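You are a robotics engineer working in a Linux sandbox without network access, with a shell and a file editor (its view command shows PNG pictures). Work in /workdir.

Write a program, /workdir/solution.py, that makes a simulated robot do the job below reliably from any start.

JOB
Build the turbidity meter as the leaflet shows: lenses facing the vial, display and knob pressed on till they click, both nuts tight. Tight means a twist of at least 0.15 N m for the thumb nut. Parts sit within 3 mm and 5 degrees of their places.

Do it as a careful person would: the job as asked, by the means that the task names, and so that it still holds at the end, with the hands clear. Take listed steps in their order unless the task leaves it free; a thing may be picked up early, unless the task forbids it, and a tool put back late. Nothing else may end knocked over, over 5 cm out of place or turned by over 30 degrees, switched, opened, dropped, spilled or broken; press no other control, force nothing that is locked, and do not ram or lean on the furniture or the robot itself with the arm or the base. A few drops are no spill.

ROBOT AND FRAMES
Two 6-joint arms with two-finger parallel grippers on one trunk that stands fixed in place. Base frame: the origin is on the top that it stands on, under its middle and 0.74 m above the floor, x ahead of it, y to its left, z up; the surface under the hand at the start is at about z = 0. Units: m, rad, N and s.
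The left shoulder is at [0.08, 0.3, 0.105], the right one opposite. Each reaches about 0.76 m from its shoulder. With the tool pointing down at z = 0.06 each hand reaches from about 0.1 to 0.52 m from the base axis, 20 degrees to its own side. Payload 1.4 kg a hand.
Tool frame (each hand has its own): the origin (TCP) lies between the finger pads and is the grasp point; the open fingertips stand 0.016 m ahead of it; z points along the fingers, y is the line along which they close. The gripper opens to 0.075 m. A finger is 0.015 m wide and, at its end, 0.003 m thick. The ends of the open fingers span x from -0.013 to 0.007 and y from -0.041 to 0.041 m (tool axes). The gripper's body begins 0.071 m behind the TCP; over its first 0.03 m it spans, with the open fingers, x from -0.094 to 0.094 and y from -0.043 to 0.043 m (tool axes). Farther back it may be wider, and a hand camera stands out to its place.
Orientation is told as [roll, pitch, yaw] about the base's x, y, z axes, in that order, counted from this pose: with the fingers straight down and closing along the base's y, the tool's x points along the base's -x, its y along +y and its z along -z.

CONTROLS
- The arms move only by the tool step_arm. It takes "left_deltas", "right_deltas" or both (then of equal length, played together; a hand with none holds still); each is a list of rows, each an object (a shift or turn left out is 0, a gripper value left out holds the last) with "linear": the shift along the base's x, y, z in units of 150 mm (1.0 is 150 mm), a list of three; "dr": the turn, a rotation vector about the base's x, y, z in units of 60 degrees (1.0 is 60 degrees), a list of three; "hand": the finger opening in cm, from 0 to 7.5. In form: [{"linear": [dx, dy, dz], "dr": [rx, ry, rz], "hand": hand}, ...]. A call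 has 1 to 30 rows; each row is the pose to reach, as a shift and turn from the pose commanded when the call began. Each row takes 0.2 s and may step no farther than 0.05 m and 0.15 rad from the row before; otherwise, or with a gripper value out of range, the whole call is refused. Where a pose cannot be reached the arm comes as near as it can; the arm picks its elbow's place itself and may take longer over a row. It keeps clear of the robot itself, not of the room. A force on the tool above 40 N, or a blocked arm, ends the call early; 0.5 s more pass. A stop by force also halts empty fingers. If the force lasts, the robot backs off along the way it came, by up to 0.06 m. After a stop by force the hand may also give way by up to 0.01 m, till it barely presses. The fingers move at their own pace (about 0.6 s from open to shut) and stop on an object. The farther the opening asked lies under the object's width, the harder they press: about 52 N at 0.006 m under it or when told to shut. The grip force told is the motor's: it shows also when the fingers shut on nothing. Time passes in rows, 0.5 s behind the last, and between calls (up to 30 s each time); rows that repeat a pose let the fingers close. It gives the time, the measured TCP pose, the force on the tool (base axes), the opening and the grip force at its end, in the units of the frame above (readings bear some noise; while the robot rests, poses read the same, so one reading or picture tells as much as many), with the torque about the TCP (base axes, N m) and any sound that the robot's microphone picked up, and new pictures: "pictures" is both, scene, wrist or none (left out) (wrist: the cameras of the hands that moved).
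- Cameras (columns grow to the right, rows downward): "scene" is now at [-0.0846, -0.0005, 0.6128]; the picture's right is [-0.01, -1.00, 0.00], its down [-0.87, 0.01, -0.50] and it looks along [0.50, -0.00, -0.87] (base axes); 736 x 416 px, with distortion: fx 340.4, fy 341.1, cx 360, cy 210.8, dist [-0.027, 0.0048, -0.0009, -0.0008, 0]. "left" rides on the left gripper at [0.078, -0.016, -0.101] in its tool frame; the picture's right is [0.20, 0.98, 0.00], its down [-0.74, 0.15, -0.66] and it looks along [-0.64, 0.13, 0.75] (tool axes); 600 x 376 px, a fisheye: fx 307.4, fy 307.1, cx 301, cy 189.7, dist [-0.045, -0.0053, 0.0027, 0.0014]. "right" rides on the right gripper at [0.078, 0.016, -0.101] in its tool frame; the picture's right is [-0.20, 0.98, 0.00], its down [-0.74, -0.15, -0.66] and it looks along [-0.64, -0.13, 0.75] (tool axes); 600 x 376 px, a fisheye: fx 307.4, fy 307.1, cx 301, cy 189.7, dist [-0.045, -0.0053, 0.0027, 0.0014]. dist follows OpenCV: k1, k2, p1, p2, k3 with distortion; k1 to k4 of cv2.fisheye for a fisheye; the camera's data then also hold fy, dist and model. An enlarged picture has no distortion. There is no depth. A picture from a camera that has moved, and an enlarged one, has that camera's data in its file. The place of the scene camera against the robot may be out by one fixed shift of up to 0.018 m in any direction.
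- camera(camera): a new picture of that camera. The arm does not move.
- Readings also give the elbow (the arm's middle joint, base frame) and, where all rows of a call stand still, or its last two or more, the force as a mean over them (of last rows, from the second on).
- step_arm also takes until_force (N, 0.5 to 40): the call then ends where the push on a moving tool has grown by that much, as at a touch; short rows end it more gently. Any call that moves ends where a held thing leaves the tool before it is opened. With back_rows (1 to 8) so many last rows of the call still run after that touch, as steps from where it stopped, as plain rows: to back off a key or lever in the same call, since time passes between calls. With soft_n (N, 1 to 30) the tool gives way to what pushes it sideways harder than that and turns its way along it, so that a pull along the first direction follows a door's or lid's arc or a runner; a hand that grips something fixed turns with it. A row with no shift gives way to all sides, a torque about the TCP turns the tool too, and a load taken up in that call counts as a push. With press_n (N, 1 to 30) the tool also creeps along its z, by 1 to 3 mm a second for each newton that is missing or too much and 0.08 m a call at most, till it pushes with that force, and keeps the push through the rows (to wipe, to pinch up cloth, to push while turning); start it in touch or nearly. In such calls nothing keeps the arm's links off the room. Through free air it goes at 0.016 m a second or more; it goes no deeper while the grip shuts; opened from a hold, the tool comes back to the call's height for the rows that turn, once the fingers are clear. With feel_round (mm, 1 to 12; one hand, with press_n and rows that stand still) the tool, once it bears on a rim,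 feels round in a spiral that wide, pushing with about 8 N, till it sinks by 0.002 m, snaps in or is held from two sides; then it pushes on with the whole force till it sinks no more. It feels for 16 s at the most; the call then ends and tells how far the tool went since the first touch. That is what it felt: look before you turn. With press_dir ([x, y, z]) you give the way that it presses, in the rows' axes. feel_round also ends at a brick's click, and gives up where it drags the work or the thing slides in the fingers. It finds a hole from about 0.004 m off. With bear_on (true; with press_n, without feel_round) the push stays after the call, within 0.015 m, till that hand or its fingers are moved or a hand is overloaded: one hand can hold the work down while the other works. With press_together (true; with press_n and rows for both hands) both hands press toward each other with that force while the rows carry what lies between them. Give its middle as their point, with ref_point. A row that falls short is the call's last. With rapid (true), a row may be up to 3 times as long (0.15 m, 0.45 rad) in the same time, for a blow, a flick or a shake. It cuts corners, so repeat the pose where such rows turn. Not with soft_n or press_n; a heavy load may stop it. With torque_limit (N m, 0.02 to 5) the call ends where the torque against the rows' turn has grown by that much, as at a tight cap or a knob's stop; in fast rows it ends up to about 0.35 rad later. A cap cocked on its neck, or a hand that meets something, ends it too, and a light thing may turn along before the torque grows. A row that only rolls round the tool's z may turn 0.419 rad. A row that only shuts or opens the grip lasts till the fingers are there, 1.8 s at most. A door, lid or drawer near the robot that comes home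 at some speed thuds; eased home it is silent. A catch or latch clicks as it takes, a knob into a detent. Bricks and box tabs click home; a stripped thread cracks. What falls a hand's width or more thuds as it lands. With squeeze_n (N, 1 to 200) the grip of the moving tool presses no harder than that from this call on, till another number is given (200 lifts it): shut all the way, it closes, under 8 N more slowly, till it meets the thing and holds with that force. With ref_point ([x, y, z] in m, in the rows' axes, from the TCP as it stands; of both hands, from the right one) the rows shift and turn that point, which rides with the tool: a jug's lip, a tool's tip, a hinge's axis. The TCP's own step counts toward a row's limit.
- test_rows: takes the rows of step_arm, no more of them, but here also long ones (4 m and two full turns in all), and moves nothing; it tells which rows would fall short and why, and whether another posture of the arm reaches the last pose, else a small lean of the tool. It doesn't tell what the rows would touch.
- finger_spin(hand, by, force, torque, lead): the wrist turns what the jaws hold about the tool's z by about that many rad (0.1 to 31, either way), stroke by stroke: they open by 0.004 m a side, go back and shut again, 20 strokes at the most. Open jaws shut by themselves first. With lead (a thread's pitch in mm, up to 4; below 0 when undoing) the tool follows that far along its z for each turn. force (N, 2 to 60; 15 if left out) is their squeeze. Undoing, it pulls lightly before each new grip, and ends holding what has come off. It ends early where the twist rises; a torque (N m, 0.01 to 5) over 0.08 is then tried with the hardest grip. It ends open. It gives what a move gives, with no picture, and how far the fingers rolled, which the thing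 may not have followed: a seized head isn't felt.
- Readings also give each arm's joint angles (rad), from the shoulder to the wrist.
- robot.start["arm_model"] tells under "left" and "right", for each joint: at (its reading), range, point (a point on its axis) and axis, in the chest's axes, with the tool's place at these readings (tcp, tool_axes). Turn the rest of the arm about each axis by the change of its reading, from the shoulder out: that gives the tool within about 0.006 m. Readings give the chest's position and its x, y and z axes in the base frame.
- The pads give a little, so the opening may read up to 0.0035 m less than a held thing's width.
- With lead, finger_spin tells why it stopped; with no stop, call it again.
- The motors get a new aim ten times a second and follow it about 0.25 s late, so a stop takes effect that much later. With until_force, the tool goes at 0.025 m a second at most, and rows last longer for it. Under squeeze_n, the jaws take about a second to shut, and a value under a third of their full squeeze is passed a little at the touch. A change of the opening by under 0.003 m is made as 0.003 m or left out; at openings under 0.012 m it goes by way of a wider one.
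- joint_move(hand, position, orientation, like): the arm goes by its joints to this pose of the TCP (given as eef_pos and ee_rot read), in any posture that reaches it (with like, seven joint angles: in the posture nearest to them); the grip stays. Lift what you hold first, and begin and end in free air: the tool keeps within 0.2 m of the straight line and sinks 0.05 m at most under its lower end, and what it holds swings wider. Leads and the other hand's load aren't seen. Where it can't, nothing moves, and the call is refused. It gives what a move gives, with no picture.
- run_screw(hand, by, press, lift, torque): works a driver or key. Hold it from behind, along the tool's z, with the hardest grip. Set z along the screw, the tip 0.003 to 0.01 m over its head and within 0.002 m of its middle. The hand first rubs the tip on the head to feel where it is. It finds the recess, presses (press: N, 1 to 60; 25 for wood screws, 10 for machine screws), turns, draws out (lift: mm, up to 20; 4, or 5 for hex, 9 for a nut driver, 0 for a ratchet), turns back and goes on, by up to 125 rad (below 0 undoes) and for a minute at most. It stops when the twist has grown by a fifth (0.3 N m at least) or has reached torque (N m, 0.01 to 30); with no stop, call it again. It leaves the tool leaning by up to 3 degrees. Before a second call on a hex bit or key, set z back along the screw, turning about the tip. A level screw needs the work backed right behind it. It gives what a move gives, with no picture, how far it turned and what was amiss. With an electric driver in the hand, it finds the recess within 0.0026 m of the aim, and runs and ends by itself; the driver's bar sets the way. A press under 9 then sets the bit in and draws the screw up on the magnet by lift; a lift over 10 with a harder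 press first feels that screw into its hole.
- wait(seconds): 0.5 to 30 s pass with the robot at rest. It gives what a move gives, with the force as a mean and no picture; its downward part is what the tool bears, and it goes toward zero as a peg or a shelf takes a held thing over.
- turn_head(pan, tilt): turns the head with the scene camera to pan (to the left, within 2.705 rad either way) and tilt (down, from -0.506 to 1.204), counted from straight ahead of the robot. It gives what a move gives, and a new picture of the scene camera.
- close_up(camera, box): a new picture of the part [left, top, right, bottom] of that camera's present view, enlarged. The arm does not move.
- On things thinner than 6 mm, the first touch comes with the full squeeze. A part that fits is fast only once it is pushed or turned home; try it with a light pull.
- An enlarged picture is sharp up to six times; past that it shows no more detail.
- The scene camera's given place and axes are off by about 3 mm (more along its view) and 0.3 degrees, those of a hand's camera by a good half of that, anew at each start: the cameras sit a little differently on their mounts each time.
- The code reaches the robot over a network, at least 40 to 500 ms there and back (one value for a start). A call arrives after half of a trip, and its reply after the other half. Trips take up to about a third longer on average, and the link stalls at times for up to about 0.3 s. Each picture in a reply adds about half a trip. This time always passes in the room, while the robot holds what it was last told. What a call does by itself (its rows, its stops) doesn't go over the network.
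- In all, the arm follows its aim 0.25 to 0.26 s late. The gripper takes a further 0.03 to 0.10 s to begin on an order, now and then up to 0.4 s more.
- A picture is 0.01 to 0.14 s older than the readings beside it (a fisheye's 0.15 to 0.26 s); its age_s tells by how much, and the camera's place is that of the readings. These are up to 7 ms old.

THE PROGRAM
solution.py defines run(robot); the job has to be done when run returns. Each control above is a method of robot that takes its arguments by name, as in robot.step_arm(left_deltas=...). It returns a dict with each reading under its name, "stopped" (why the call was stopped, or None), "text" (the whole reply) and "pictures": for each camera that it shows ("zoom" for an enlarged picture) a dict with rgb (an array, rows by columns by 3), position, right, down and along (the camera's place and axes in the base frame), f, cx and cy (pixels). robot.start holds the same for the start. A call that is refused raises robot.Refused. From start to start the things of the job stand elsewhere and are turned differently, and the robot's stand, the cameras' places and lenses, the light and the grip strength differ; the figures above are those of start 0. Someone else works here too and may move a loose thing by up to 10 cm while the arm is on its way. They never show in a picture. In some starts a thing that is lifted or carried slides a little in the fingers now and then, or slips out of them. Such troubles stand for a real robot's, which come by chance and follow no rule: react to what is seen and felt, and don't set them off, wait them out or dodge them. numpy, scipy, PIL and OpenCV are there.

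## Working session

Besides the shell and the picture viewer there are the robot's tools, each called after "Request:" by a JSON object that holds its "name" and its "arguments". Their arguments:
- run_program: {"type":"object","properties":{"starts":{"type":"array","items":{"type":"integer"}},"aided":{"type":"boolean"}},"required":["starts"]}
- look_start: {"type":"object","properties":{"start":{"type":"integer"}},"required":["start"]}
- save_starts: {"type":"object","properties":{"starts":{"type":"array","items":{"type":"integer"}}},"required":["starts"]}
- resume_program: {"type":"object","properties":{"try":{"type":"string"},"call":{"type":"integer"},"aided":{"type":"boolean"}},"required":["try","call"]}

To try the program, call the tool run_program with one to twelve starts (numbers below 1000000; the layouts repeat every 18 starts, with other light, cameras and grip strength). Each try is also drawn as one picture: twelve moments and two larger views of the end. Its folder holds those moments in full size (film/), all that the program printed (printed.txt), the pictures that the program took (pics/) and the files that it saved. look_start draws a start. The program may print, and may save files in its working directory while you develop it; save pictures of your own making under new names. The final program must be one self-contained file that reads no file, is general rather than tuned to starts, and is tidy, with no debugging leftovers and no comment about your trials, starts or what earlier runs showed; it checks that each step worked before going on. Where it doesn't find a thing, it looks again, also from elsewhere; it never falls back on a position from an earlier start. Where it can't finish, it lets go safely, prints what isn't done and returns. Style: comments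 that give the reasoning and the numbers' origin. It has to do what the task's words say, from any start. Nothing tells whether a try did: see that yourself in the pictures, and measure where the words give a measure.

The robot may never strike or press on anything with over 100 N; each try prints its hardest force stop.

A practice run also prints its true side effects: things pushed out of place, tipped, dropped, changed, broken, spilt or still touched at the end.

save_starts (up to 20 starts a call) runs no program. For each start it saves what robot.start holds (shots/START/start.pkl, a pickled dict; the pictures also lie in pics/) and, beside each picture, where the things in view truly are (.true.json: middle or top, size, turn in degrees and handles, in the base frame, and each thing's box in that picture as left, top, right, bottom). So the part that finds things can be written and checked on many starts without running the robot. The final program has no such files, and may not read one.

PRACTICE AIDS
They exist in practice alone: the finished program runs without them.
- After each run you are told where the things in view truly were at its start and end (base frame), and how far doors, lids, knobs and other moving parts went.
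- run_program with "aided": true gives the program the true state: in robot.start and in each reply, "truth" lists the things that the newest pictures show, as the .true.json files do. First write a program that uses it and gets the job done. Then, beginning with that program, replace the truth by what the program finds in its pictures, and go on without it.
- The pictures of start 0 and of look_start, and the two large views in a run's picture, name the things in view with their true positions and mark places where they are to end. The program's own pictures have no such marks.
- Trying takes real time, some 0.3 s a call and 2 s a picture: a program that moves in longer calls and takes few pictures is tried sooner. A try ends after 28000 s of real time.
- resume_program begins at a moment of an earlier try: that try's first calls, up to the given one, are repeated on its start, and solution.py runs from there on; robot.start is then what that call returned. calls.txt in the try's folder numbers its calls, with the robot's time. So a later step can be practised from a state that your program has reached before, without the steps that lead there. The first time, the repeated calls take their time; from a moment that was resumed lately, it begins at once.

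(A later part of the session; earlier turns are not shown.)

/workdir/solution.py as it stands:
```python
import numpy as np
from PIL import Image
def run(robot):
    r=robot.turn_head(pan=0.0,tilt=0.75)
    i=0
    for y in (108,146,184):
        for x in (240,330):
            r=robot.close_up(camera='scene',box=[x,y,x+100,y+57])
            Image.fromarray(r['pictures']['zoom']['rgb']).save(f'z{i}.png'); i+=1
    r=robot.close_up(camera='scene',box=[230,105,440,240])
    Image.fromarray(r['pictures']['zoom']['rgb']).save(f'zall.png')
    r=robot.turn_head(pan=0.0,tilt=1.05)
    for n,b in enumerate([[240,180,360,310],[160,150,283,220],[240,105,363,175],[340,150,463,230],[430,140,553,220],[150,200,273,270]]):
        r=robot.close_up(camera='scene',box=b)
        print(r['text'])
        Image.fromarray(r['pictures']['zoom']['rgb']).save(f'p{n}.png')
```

View /tmp/leaf.png

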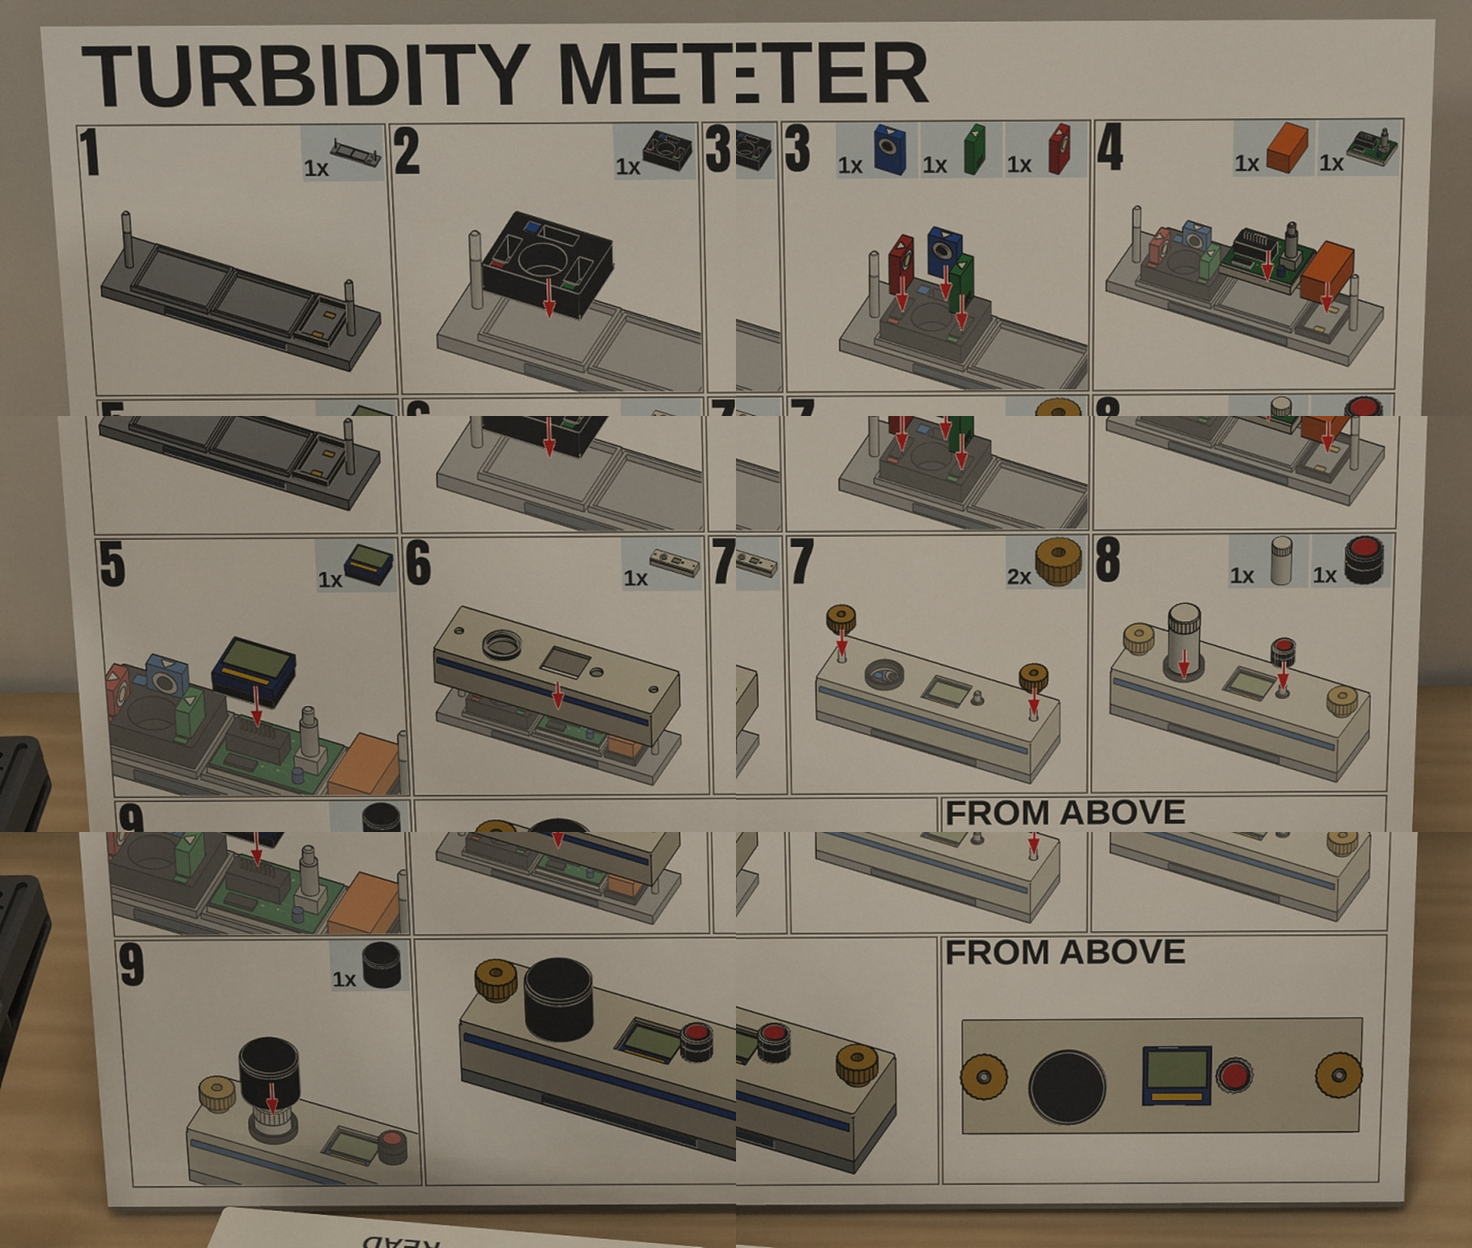

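View /tmp/parts.png

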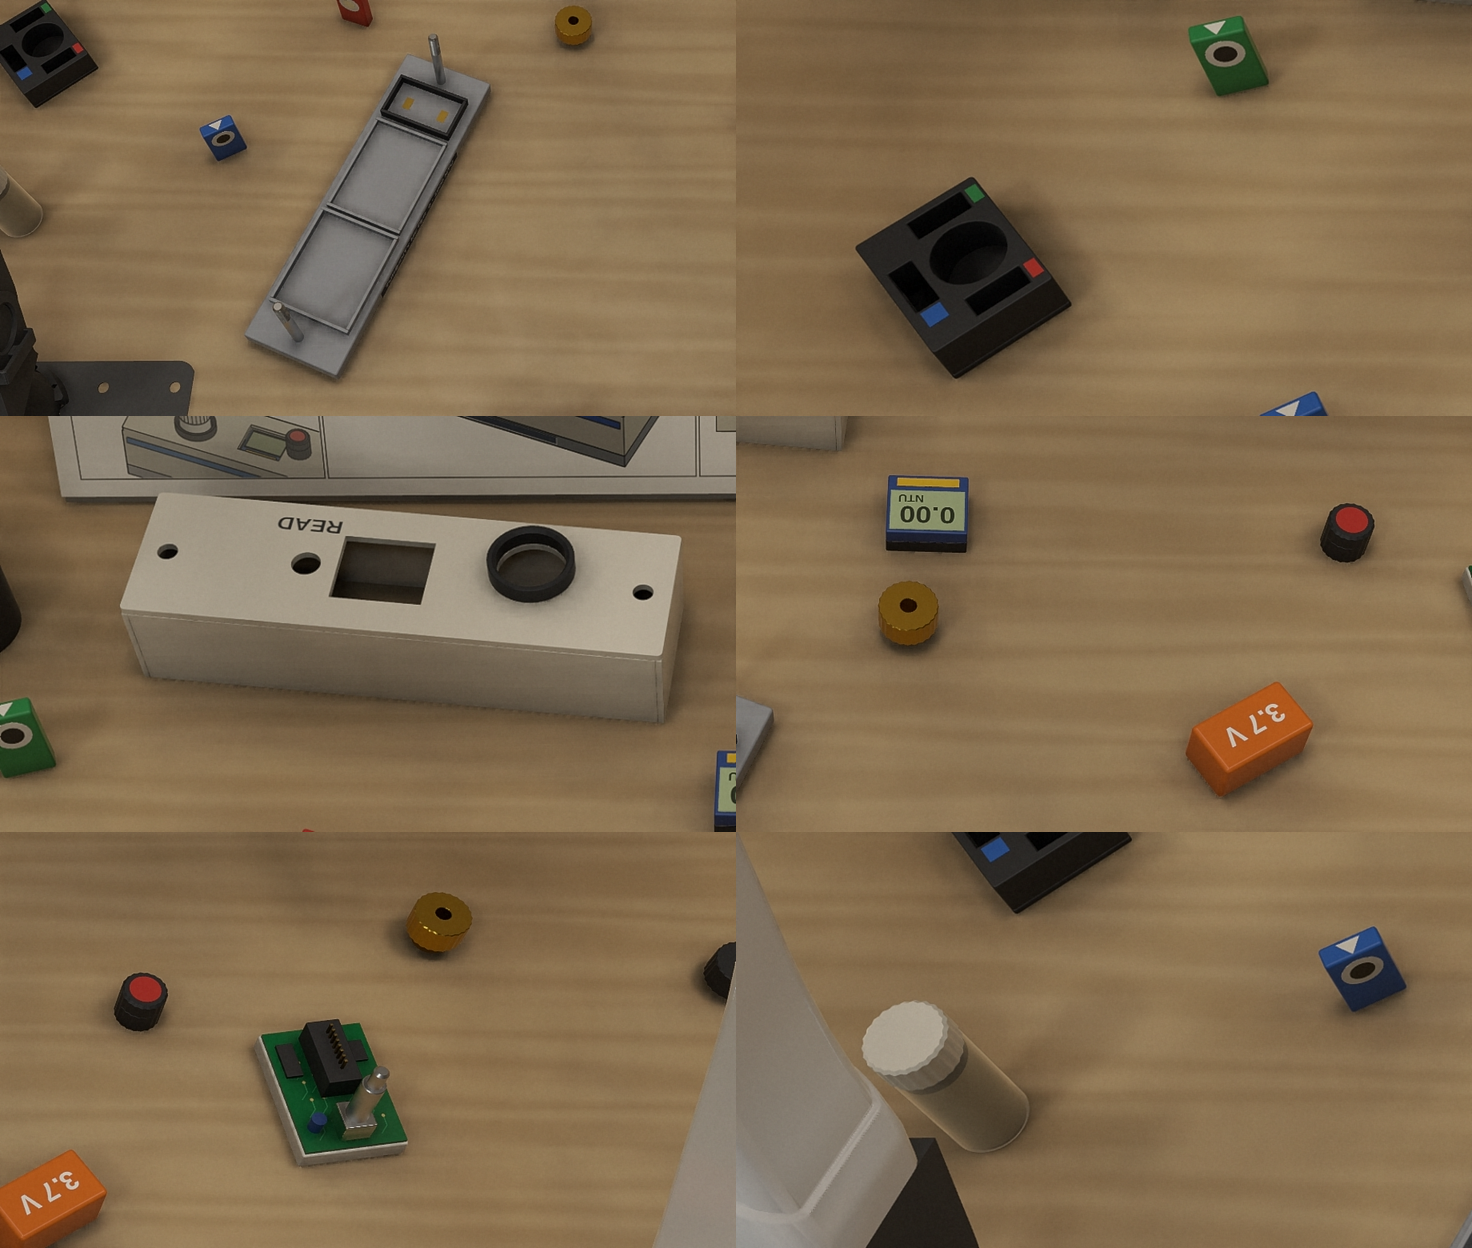

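```bash
cd /workdir && python3 -c "
from PIL import Image
import pickle, json
W,H=736,416
for k in range(3):
    im=Image.new('RGB',(2*W,3*H))
    for i in range(6):
        s=pickle.load(open(f'shots/{k*6+i}/start.pkl','rb'))
        im.paste(Image.fromarray(s['pictures']['scene']['rgb']),((i%2)*W,(i//2)*H))
    im.save(f'/tmp/lay{k}.png')
import collections
D=collections.defaultdict(list)
for i in range(18):
    seen={}
    for c in ('scene','left','right'):
        for t in json.load(open(f'shots/{i}/pics/000_{c}.true.json'))['things']:
            seen[(t['name'],tuple(t['centre']))]=t
    for t in seen.values(): D[t['name']].append((i,t['centre'][0],t['centre'][1],int(t['yaw']),tuple(t['size'])))
for k,v in D.items():
    print(k,set(x[4] for x in v)); print('   ',' '.join(f'{x[0]}:({x[1]},{x[2]},{x[3]})' for x in v))
"
```

```text
meter chassis {(0.204, 0.06, 0.064)}
    0:(0.188,0.105,-23) 1:(0.169,0.059,-173) 2:(0.252,-0.018,22) 3:(0.179,0.036,85) 4:(0.243,0.356,-105) 5:(0.192,0.017,-169) 6:(0.316,0.04,-84) 7:(0.299,0.175,-89) 8:(0.201,-0.05,162) 9:(0.157,0.082,-175) 10:(0.169,-0.074,3) 11:(0.193,-0.039,-155) 12:(0.238,0.07,17) 13:(0.275,0.079,-8) 14:(0.204,0.044,-165) 15:(0.139,-0.144,-6) 16:(0.304,0.079,14) 17:(0.301,-0.015,-83)
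optics block {(0.058, 0.046, 0.019)}
    0:(0.297,0.332,41) 1:(0.212,0.246,-148) 2:(0.173,0.249,110) 3:(0.246,0.256,160) 4:(0.125,0.185,169) 5:(0.188,0.254,16) 6:(0.211,0.176,38) 7:(0.482,0.443,-107) 8:(0.267,0.132,166) 9:(0.229,0.311,65) 10:(0.117,0.032,27) 11:(0.09,0.114,59) 12:(0.177,-0.053,169) 13:(0.245,0.362,-139) 14:(0.483,0.158,176) 15:(0.146,0.11,117) 16:(0.456,0.279,170) 17:(0.189,-0.162,62)
lamp card {(0.02, 0.008, 0.033)}
    0:(0.328,0.13,-111) 1:(0.354,0.188,-86) 2:(0.36,0.083,-115) 3:(0.466,0.137,-119) 4:(0.406,0.222,-109) 5:(0.378,0.191,-66) 6:(0.401,0.212,-46) 7:(0.235,0.316,-50) 8:(0.475,0.135,-76) 9:(0.235,0.235,-47) 10:(0.233,0.156,-53) 11:(0.255,0.069,-66) 12:(0.41,0.003,-113) 13:(0.365,0.173,-65) 14:(0.291,-0.071,-47) 15:(0.317,0.03,-55) 16:(0.397,0.228,-58) 17:(0.292,0.152,-89)
beam sensor card {(0.02, 0.008, 0.033)}
    0:(0.388,0.253,-73) 1:(0.398,0.205,-110) 2:(0.333,0.127,-113) 3:(0.29,0.172,-112) 4:(0.367,0.169,-67) 5:(0.44,0.209,-94) 6:(0.448,0.238,-102) 7:(0.241,0.262,-91) 8:(0.377,0.275,-88) 9:(0.311,0.188,-101) 10:(0.335,0.15,-73) 11:(0.354,0.001,-133) 12:(0.405,0.108,-107) 13:(0.424,0.266,-115) 14:(0.229,-0.06,-99) 15:(0.354,-0.02,-96) 16:(0.286,0.284,-121) 17:(0.29,0.203,-83)
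scatter sensor card {(0.02, 0.008, 0.033)}
    0:(0.229,0.201,-61) 1:(0.279,0.274,-119) 2:(0.354,0.217,-108) 3:(0.413,0.302,-83) 4:(0.493,0.272,-48) 5:(0.49,0.191,-70) 6:(0.388,0.312,-64) 7:(0.274,0.318,-116) 8:(0.23,0.192,-56) 9:(0.243,0.197,-78) 10:(0.206,0.213,-89) 11:(0.403,0.104,-82) 12:(0.287,0.186,-58) 13:(0.31,0.237,-71) 14:(0.411,-0.006,-98) 15:(0.325,0.164,-87) 16:(0.472,0.223,-105) 17:(0.469,0.124,-117)
main board {(0.06, 0.044, 0.049)}
    0:(0.312,-0.271,-172) 1:(0.314,-0.284,-171) 2:(0.245,-0.477,-4) 3:(0.286,0.066,60) 4:(0.127,-0.014,0) 5:(0.374,-0.236,177) 6:(0.312,-0.221,65) 7:(0.377,-0.119,97) 8:(0.368,-0.294,154) 9:(0.318,0.111,-92) 10:(0.312,-0.214,-29) 11:(0.145,-0.213,-69) 12:(0.214,-0.245,64) 13:(0.388,-0.295,56) 14:(0.229,-0.183,94) 15:(0.389,-0.35,-53) 16:(0.114,0.017,-36) 17:(0.346,-0.374,-142)
battery pack {(0.024, 0.042, 0.022)}
    0:(0.255,-0.147,31) 1:(0.215,-0.079,-67) 2:(0.362,-0.189,2) 3:(0.46,-0.257,38) 4:(0.309,0.145,-8) 5:(0.28,-0.338,142) 6:(0.401,0.056,-129) 7:(0.476,0.161,161) 8:(0.36,0.147,-64) 9:(0.413,-0.309,-159) 10:(0.266,0.21,102) 11:(0.289,-0.163,-1) 12:(0.266,-0.09,-179) 13:(0.182,-0.102,168) 15:(0.339,-0.511,126) 16:(0.402,-0.035,-72) 17:(0.206,-0.037,-144)
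meter cover {(0.204, 0.06, 0.046)}
    0:(0.449,0.11,83) 1:(0.448,0.053,-100) 2:(0.44,-0.002,-97) 3:(0.322,-0.264,49) 4:(0.375,-0.024,-93) 5:(0.405,0.05,-90) 6:(0.194,0.001,102) 7:(0.405,0.154,-93) 8:(0.388,0.006,-100) 9:(0.357,-0.061,-93) 10:(0.358,-0.02,-99) 11:(0.397,-0.178,-92) 12:(0.378,-0.17,-85) 13:(0.451,0.029,80) 14:(0.364,-0.246,120) 15:(0.405,-0.15,-90) 16:(0.402,-0.254,1) 17:(0.433,-0.068,68)
measuring vial {(0.025, 0.025, 0.062)}
    0:(0.183,0.32,-134) 1:(0.152,0.143,38) 2:(0.178,0.116,-26) 3:(0.38,0.132,-24) 4:(0.209,0.217,-168) 5:(0.144,0.128,-16) 6:(0.242,0.404,-126) 7:(0.369,0.464,134) 8:(0.292,0.301,-11) 9:(0.395,0.145,89) 10:(0.412,0.137,51) 11:(0.293,0.119,-143) 12:(0.224,0.209,8) 13:(0.325,0.162,-75) 14:(0.194,0.157,83) 15:(0.48,-0.162,27) 16:(0.45,0.17,-60) 17:(0.426,0.131,87)
light hood {(0.04, 0.04, 0.034)}
    0:(0.458,0.287,70) 1:(0.525,0.27,-16) 2:(0.452,0.206,-105) 3:(0.511,0.314,117) 4:(0.46,0.165,102) 5:(0.31,0.247,106) 6:(0.281,0.273,57) 7:(0.446,0.308,159) 8:(0.259,0.378,137) 9:(0.421,0.244,125) 10:(0.267,0.102,115) 11:(0.475,-0.156,161) 12:(0.286,0.295,158) 13:(0.445,0.176,-103) 14:(0.431,0.054,47) 15:(0.268,0.164,82) 16:(0.217,0.212,129) 17:(0.502,0.255,88)
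display module {(0.034, 0.03, 0.014)}
    0:(0.368,-0.024,88) 1:(0.323,-0.061,41) 2:(0.44,-0.267,66) 3:(0.402,-0.02,-145) 4:(0.401,-0.166,-73) 5:(0.306,0.154,15) 6:(0.387,-0.237,22) 7:(0.197,0.202,169) 8:(0.169,0.076,-9) 9:(0.213,-0.096,-28) 10:(0.274,-0.289,154) 11:(0.32,-0.282,-15) 12:(0.272,-0.389,164) 13:(0.187,-0.251,-76) 14:(0.437,-0.386,-111) 15:(0.244,-0.225,-4) 16:(0.244,-0.141,149) 17:(0.308,-0.224,119)
thumb nut {(0.024, 0.024, 0.018)}
    0:(0.314,-0.015,43) 0:(0.395,-0.331,-11) 1:(0.287,-0.203,-1) 1:(0.36,-0.182,111) 2:(0.227,-0.149,134) 2:(0.46,-0.21,-141) 3:(0.328,-0.03,-102) 3:(0.476,0.177,-167) 4:(0.263,0.031,-134) 4:(0.241,-0.21,-151) 5:(0.342,-0.041,52) 5:(0.392,-0.141,19) 6:(0.092,-0.064,167) 6:(0.166,-0.243,14) 7:(0.142,0.038,146) 7:(0.226,0.046,76) 8:(0.283,0.061,139) 8:(0.433,-0.147,131) 9:(0.411,-0.213,-91) 9:(0.523,-0.195,-151) 10:(0.211,-0.287,168) 10:(0.204,-0.368,52) 11:(0.462,-0.264,-79) 11:(0.24,-0.229,90) 12:(0.467,-0.261,15) 12:(0.518,-0.281,-147) 13:(0.403,-0.141,18) 13:(0.353,-0.099,-74) 14:(0.414,-0.087,-17) 14:(0.39,-0.478,178) 15:(0.19,-0.304,-92) 15:(0.341,-0.277,-115) 16:(0.244,-0.289,-9) 16:(0.119,-0.107,-6) 17:(0.052,-0.146,28) 17:(0.443,-0.318,-69)
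reading knob {(0.019, 0.019, 0.017)}
    0:(0.356,-0.199,-177) 1:(0.349,0.02,-155) 2:(0.271,-0.184,101) 3:(0.454,0.02,136) 4:(0.197,-0.108,-144) 5:(0.481,-0.037,174) 6:(0.342,-0.149,-135) 7:(0.333,0.007,-180) 8:(0.303,-0.171,5) 9:(0.247,0.015,97) 10:(0.127,-0.257,72) 11:(0.133,-0.5,51) 12:(0.075,-0.052,-145) 13:(0.47,-0.239,-147) 14:(0.271,-0.45,-49) 15:(0.326,-0.195,20) 16:(0.391,-0.141,158) 17:(0.398,-0.203,-131)
knurled rotor nut {(0.024, 0.024, 0.014)}
    0:(0.37,-0.455,90) 1:(0.37,-0.455,90) 2:(0.37,-0.555,90) 3:(0.37,-0.455,90) 4:(0.37,-0.455,90) 5:(0.37,-0.455,90) 6:(0.37,-0.455,90) 7:(0.37,-0.355,90) 8:(0.37,-0.455,90) 9:(0.37,-0.455,90) 10:(0.32,-0.505,90) 11:(0.37,-0.655,90) 12:(0.37,-0.555,90) 13:(0.37,-0.455,90) 14:(0.37,-0.655,90) 15:(0.37,-0.655,90) 16:(0.37,-0.455,90) 17:(0.37,-0.555,90)
rotor plate {(0.048, 0.048, 0.008)}
    0:(0.28,-0.47,-95) 1:(0.28,-0.47,-95) 2:(0.28,-0.57,-95) 3:(0.28,-0.47,-95) 4:(0.28,-0.47,-95) 5:(0.28,-0.47,-95) 6:(0.28,-0.47,-95) 8:(0.28,-0.47,-95) 9:(0.28,-0.47,-95) 13:(0.28,-0.47,-95) 14:(0.28,-0.67,-95) 16:(0.28,-0.47,-95) 17:(0.28,-0.57,-95)
nylon roller {(0.02, 0.02, 0.018)}
    7:(0.42,-0.42,-90)
meter leaflet {(0.42, 0.193, 0.265)}
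    10:(0.572,-0.084,-91) 11:(0.619,-0.15,-90) 12:(0.568,0.032,-91) 14:(0.598,-0.134,-86) 15:(0.623,-0.213,-89)
```

View /tmp/lay0.png

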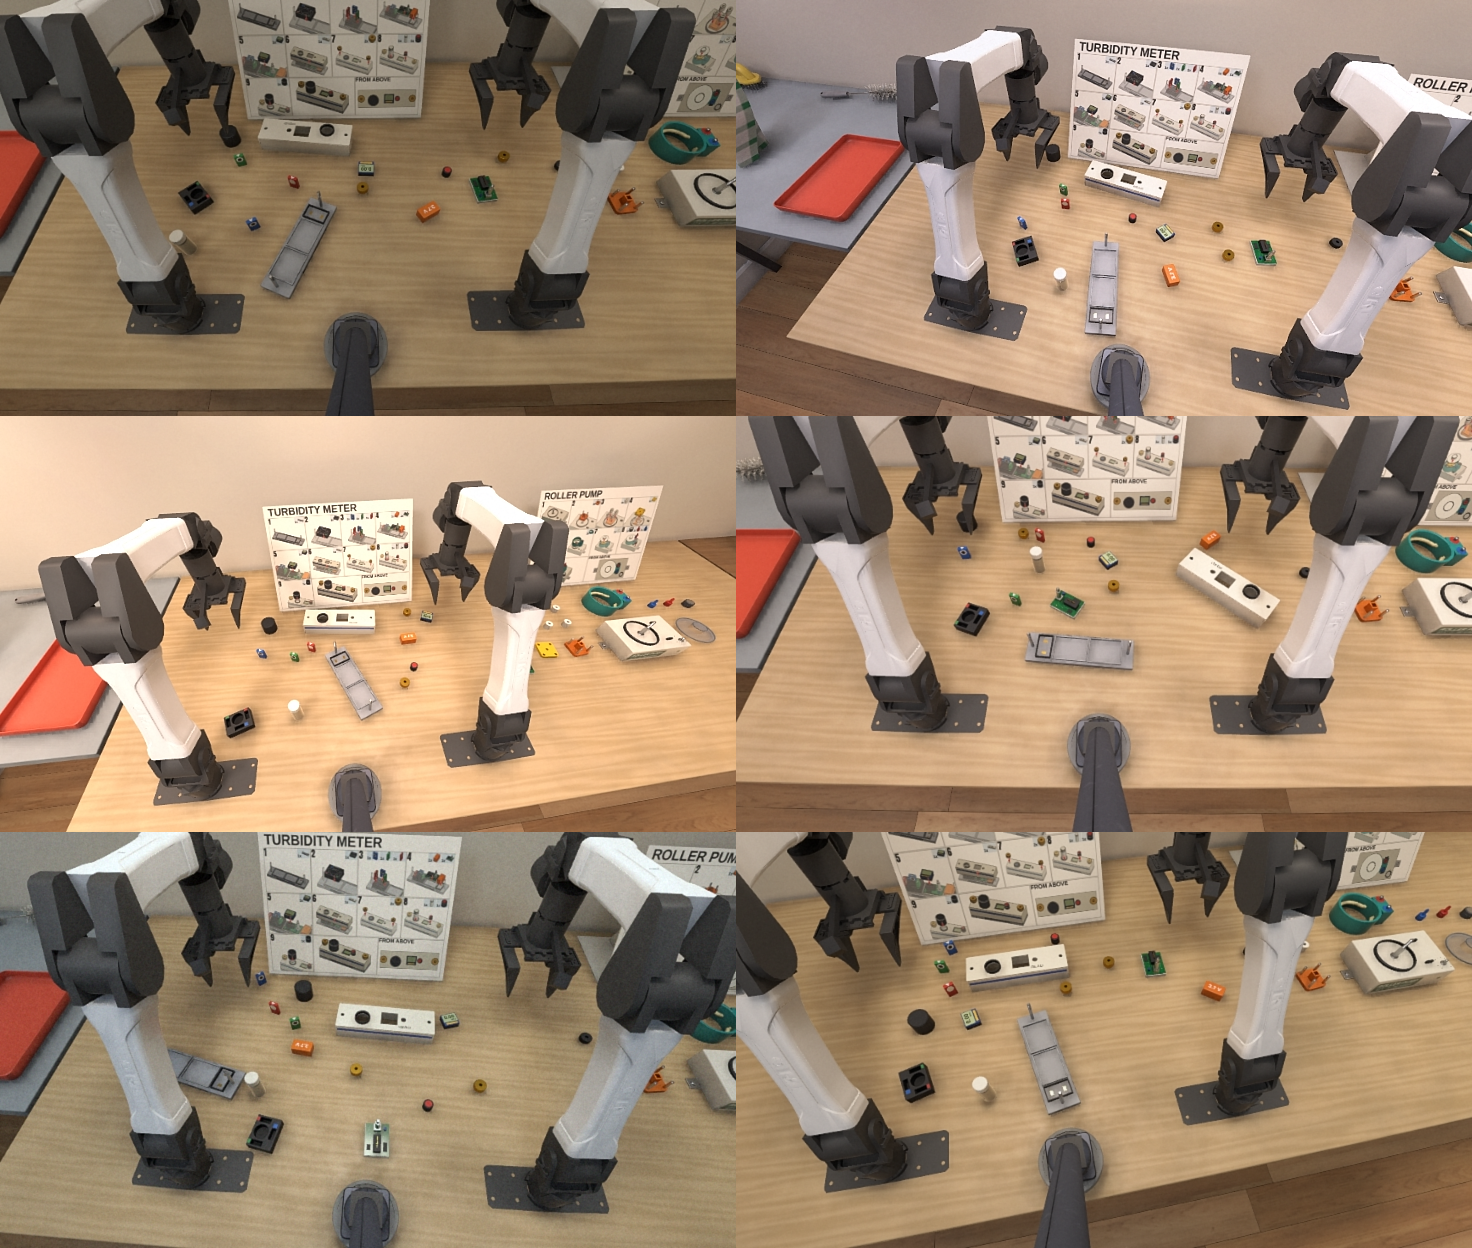

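View /tmp/lay1.png

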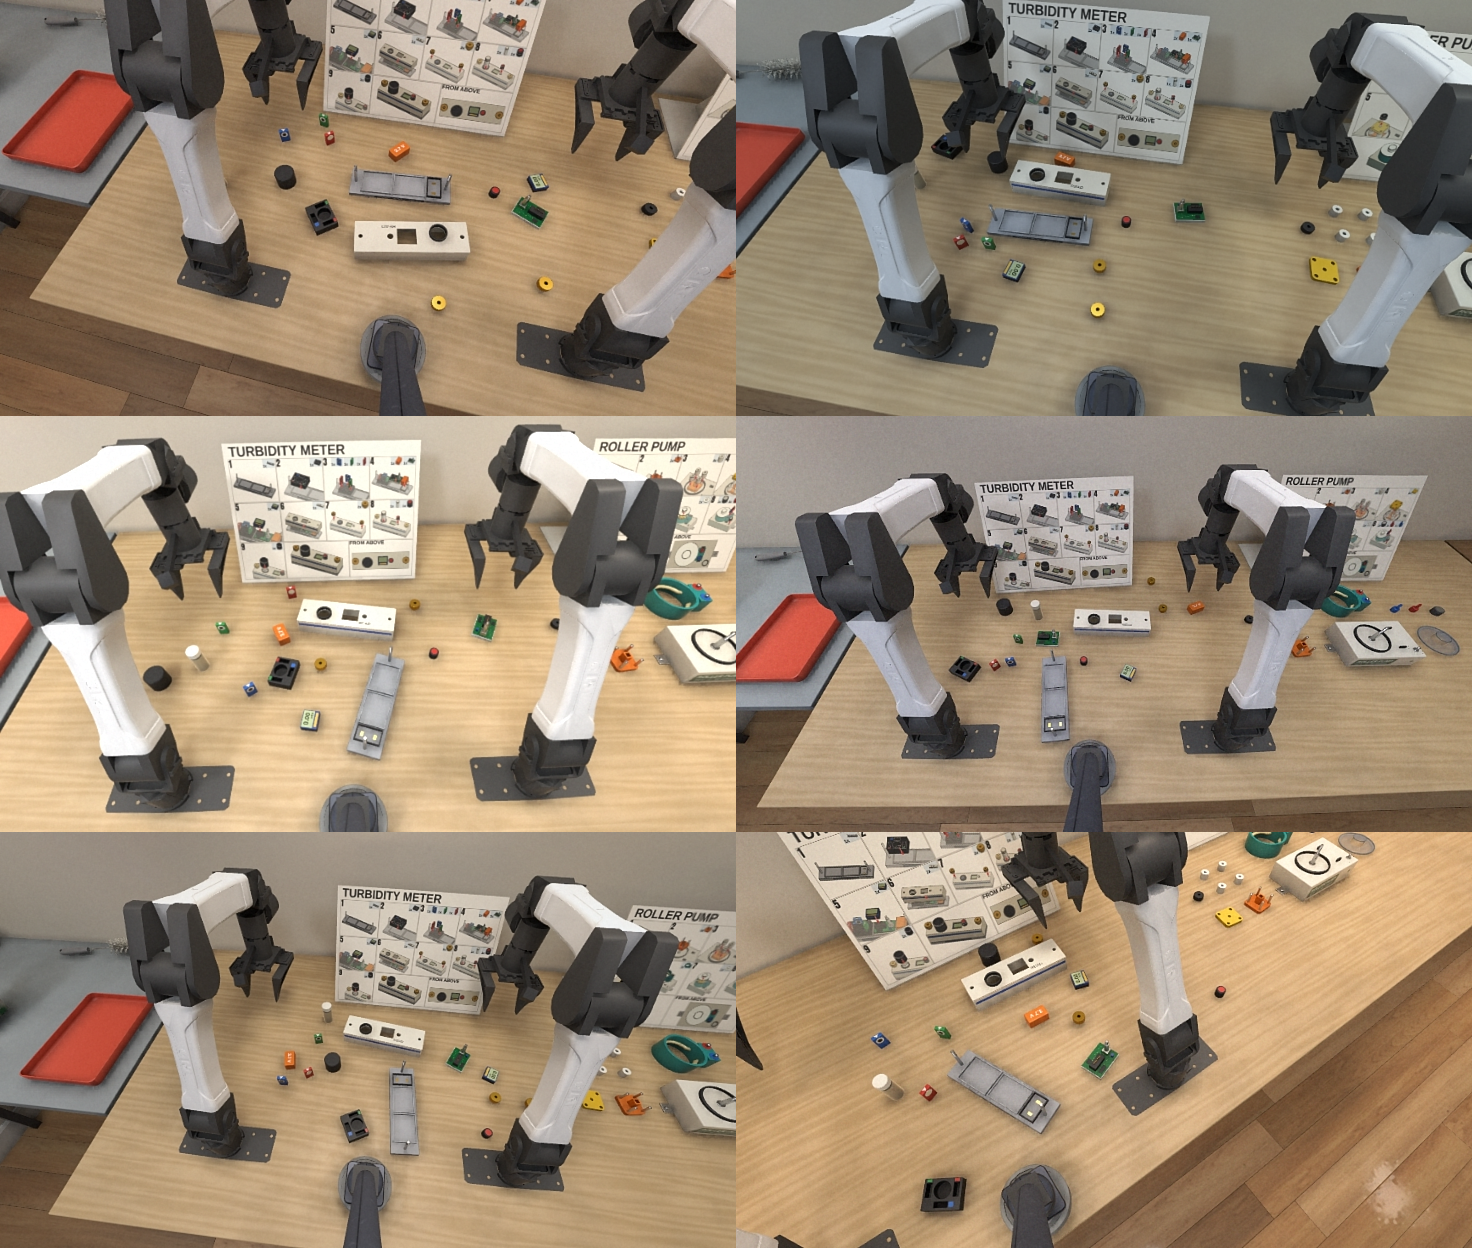

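View /tmp/lay2.png

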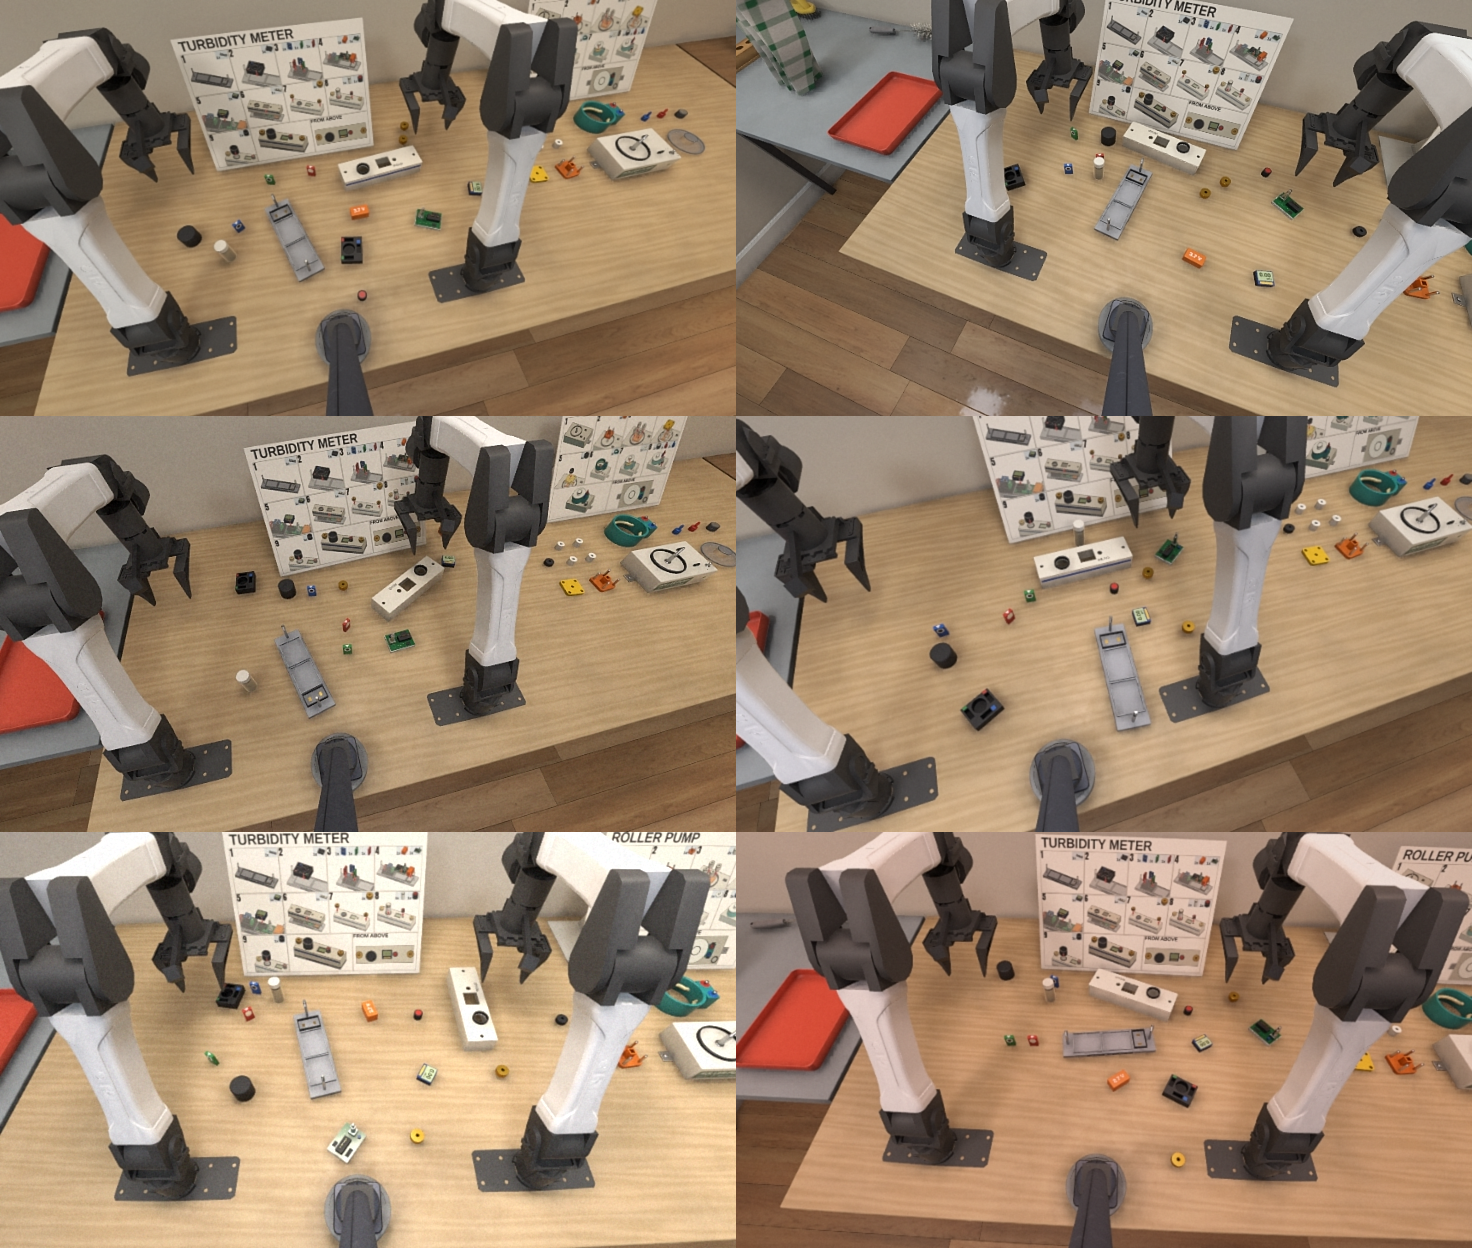

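```bash
mkdir -p /workdir/dev && cd /workdir && cat > dev/xlib.py <<'EOF'
import numpy as np, time, pickle, os
from scipy.spatial.transform import Rotation as Rot
R0=np.diag([-1.,1.,-1.])
def rv(v): return Rot.from_rotvec(v).as_matrix()
def lg(R): return Rot.from_matrix(R).as_rotvec()
def toolR(rpy): return Rot.from_euler('xyz',rpy).as_matrix()@R0
class X:
    def __init__(s,robot):
        s.r=robot; s.last=robot.start; s.log=[]
    def pose(s,h): return np.array(s.last[h+'_eef_pos']),toolR(s.last[h+'_ee_rot'])
    def call(s,name,**k):
        r=getattr(s.r,name)(**k)
        if 'left_eef_pos' in r: s.last=r
        return r
    def rel(s,h,d,w=(0,0,0),hand=None,step=0.03,hold=0,**k):
        d=np.array(d,float); w=np.array(w,float)
        n=max(1,int(np.ceil(max(np.linalg.norm(d)/step,np.linalg.norm(w)/0.14))))
        rows=[{'linear':list(d*(i+1)/n/0.15),'dr':list(w*(i+1)/n/(np.pi/3))} for i in range(n)]
        if hand is not None:
            for x in rows: x['hand']=hand
        rows+= [rows[-1]]*hold
        return s.call('step_arm',**{h+'_deltas':rows},**k)
    def goto(s,h,p,R,it=1,**k):
        for i in range(it):
            p0,R1=s.pose(h)
            r=s.rel(h,np.array(p)-p0,lg(R@R1.T),**k)
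        return r
    def show(s,h,tag=''):
        l=s.last
        print(tag,'t',l['t'],l[h+'_eef_pos'],l[h+'_ee_rot'],'F',l[h+'_wrist_force'],'T',l[h+'_ft_torque'],'w',l[h+'_gripper_width'],l[h+'_grasp_force'],l[h+'_joint angles'],l['stopped'])
EOF
cat dev/xlib.py > solution.py; cat >> solution.py <<'EOF'
def run(robot):
    x=X(robot); t0=time.time(); print('real',t0,os.getcwd(),os.cpu_count())
    h='left'
    x.show(h)
    x.rel(h,[0,0,0.05]); x.show(h,'up5')
    x.rel(h,[-0.1,-0.25,0]); x.show(h,'mv')
    print(x.last['text'])
    x.rel(h,[0,0,-0.05]); x.show(h,'dn5')
    x.rel(h,[0,0,0]); x.show(h,'0')
    print('real',time.time()-t0)
    for ax in range(3):
        for sg in (1,-1):
            for i in range(6):
                d=np.zeros(3); d[ax]=0.001*sg
                x.rel(h,d); x.show(h,f'ax{ax} {sg}')
    print('real',time.time()-t0)
    for i in range(3):
        r=x.call('camera',camera='left'); print('real pic',time.time()-t0)
    for i in range(3):
        r=x.call('close_up',camera='left',box=[200,120,400,246]); print('real zoom',time.time()-t0)
    print(r['text'],{k:v for k,v in r['pictures']['zoom'].items() if k!='rgb'})
    r=x.call('close_up',camera='left',box=[0,0,200,126])
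    print(r['text'],{k:v for k,v in r['pictures']['zoom'].items() if k!='rgb'})
    r=x.call('camera',camera='left')
    print(r['text'],{k:v for k,v in r['pictures']['left'].items() if k!='rgb'})
    t1=time.time(); x.call('wait',seconds=10); print('wait10',time.time()-t1)
    t1=time.time(); a=np.random.rand(1000,1000); 
    for i in range(10): a@a
    print('mm',time.time()-t1, 'end', time.time())
EOF
```

```text
(no output)
```

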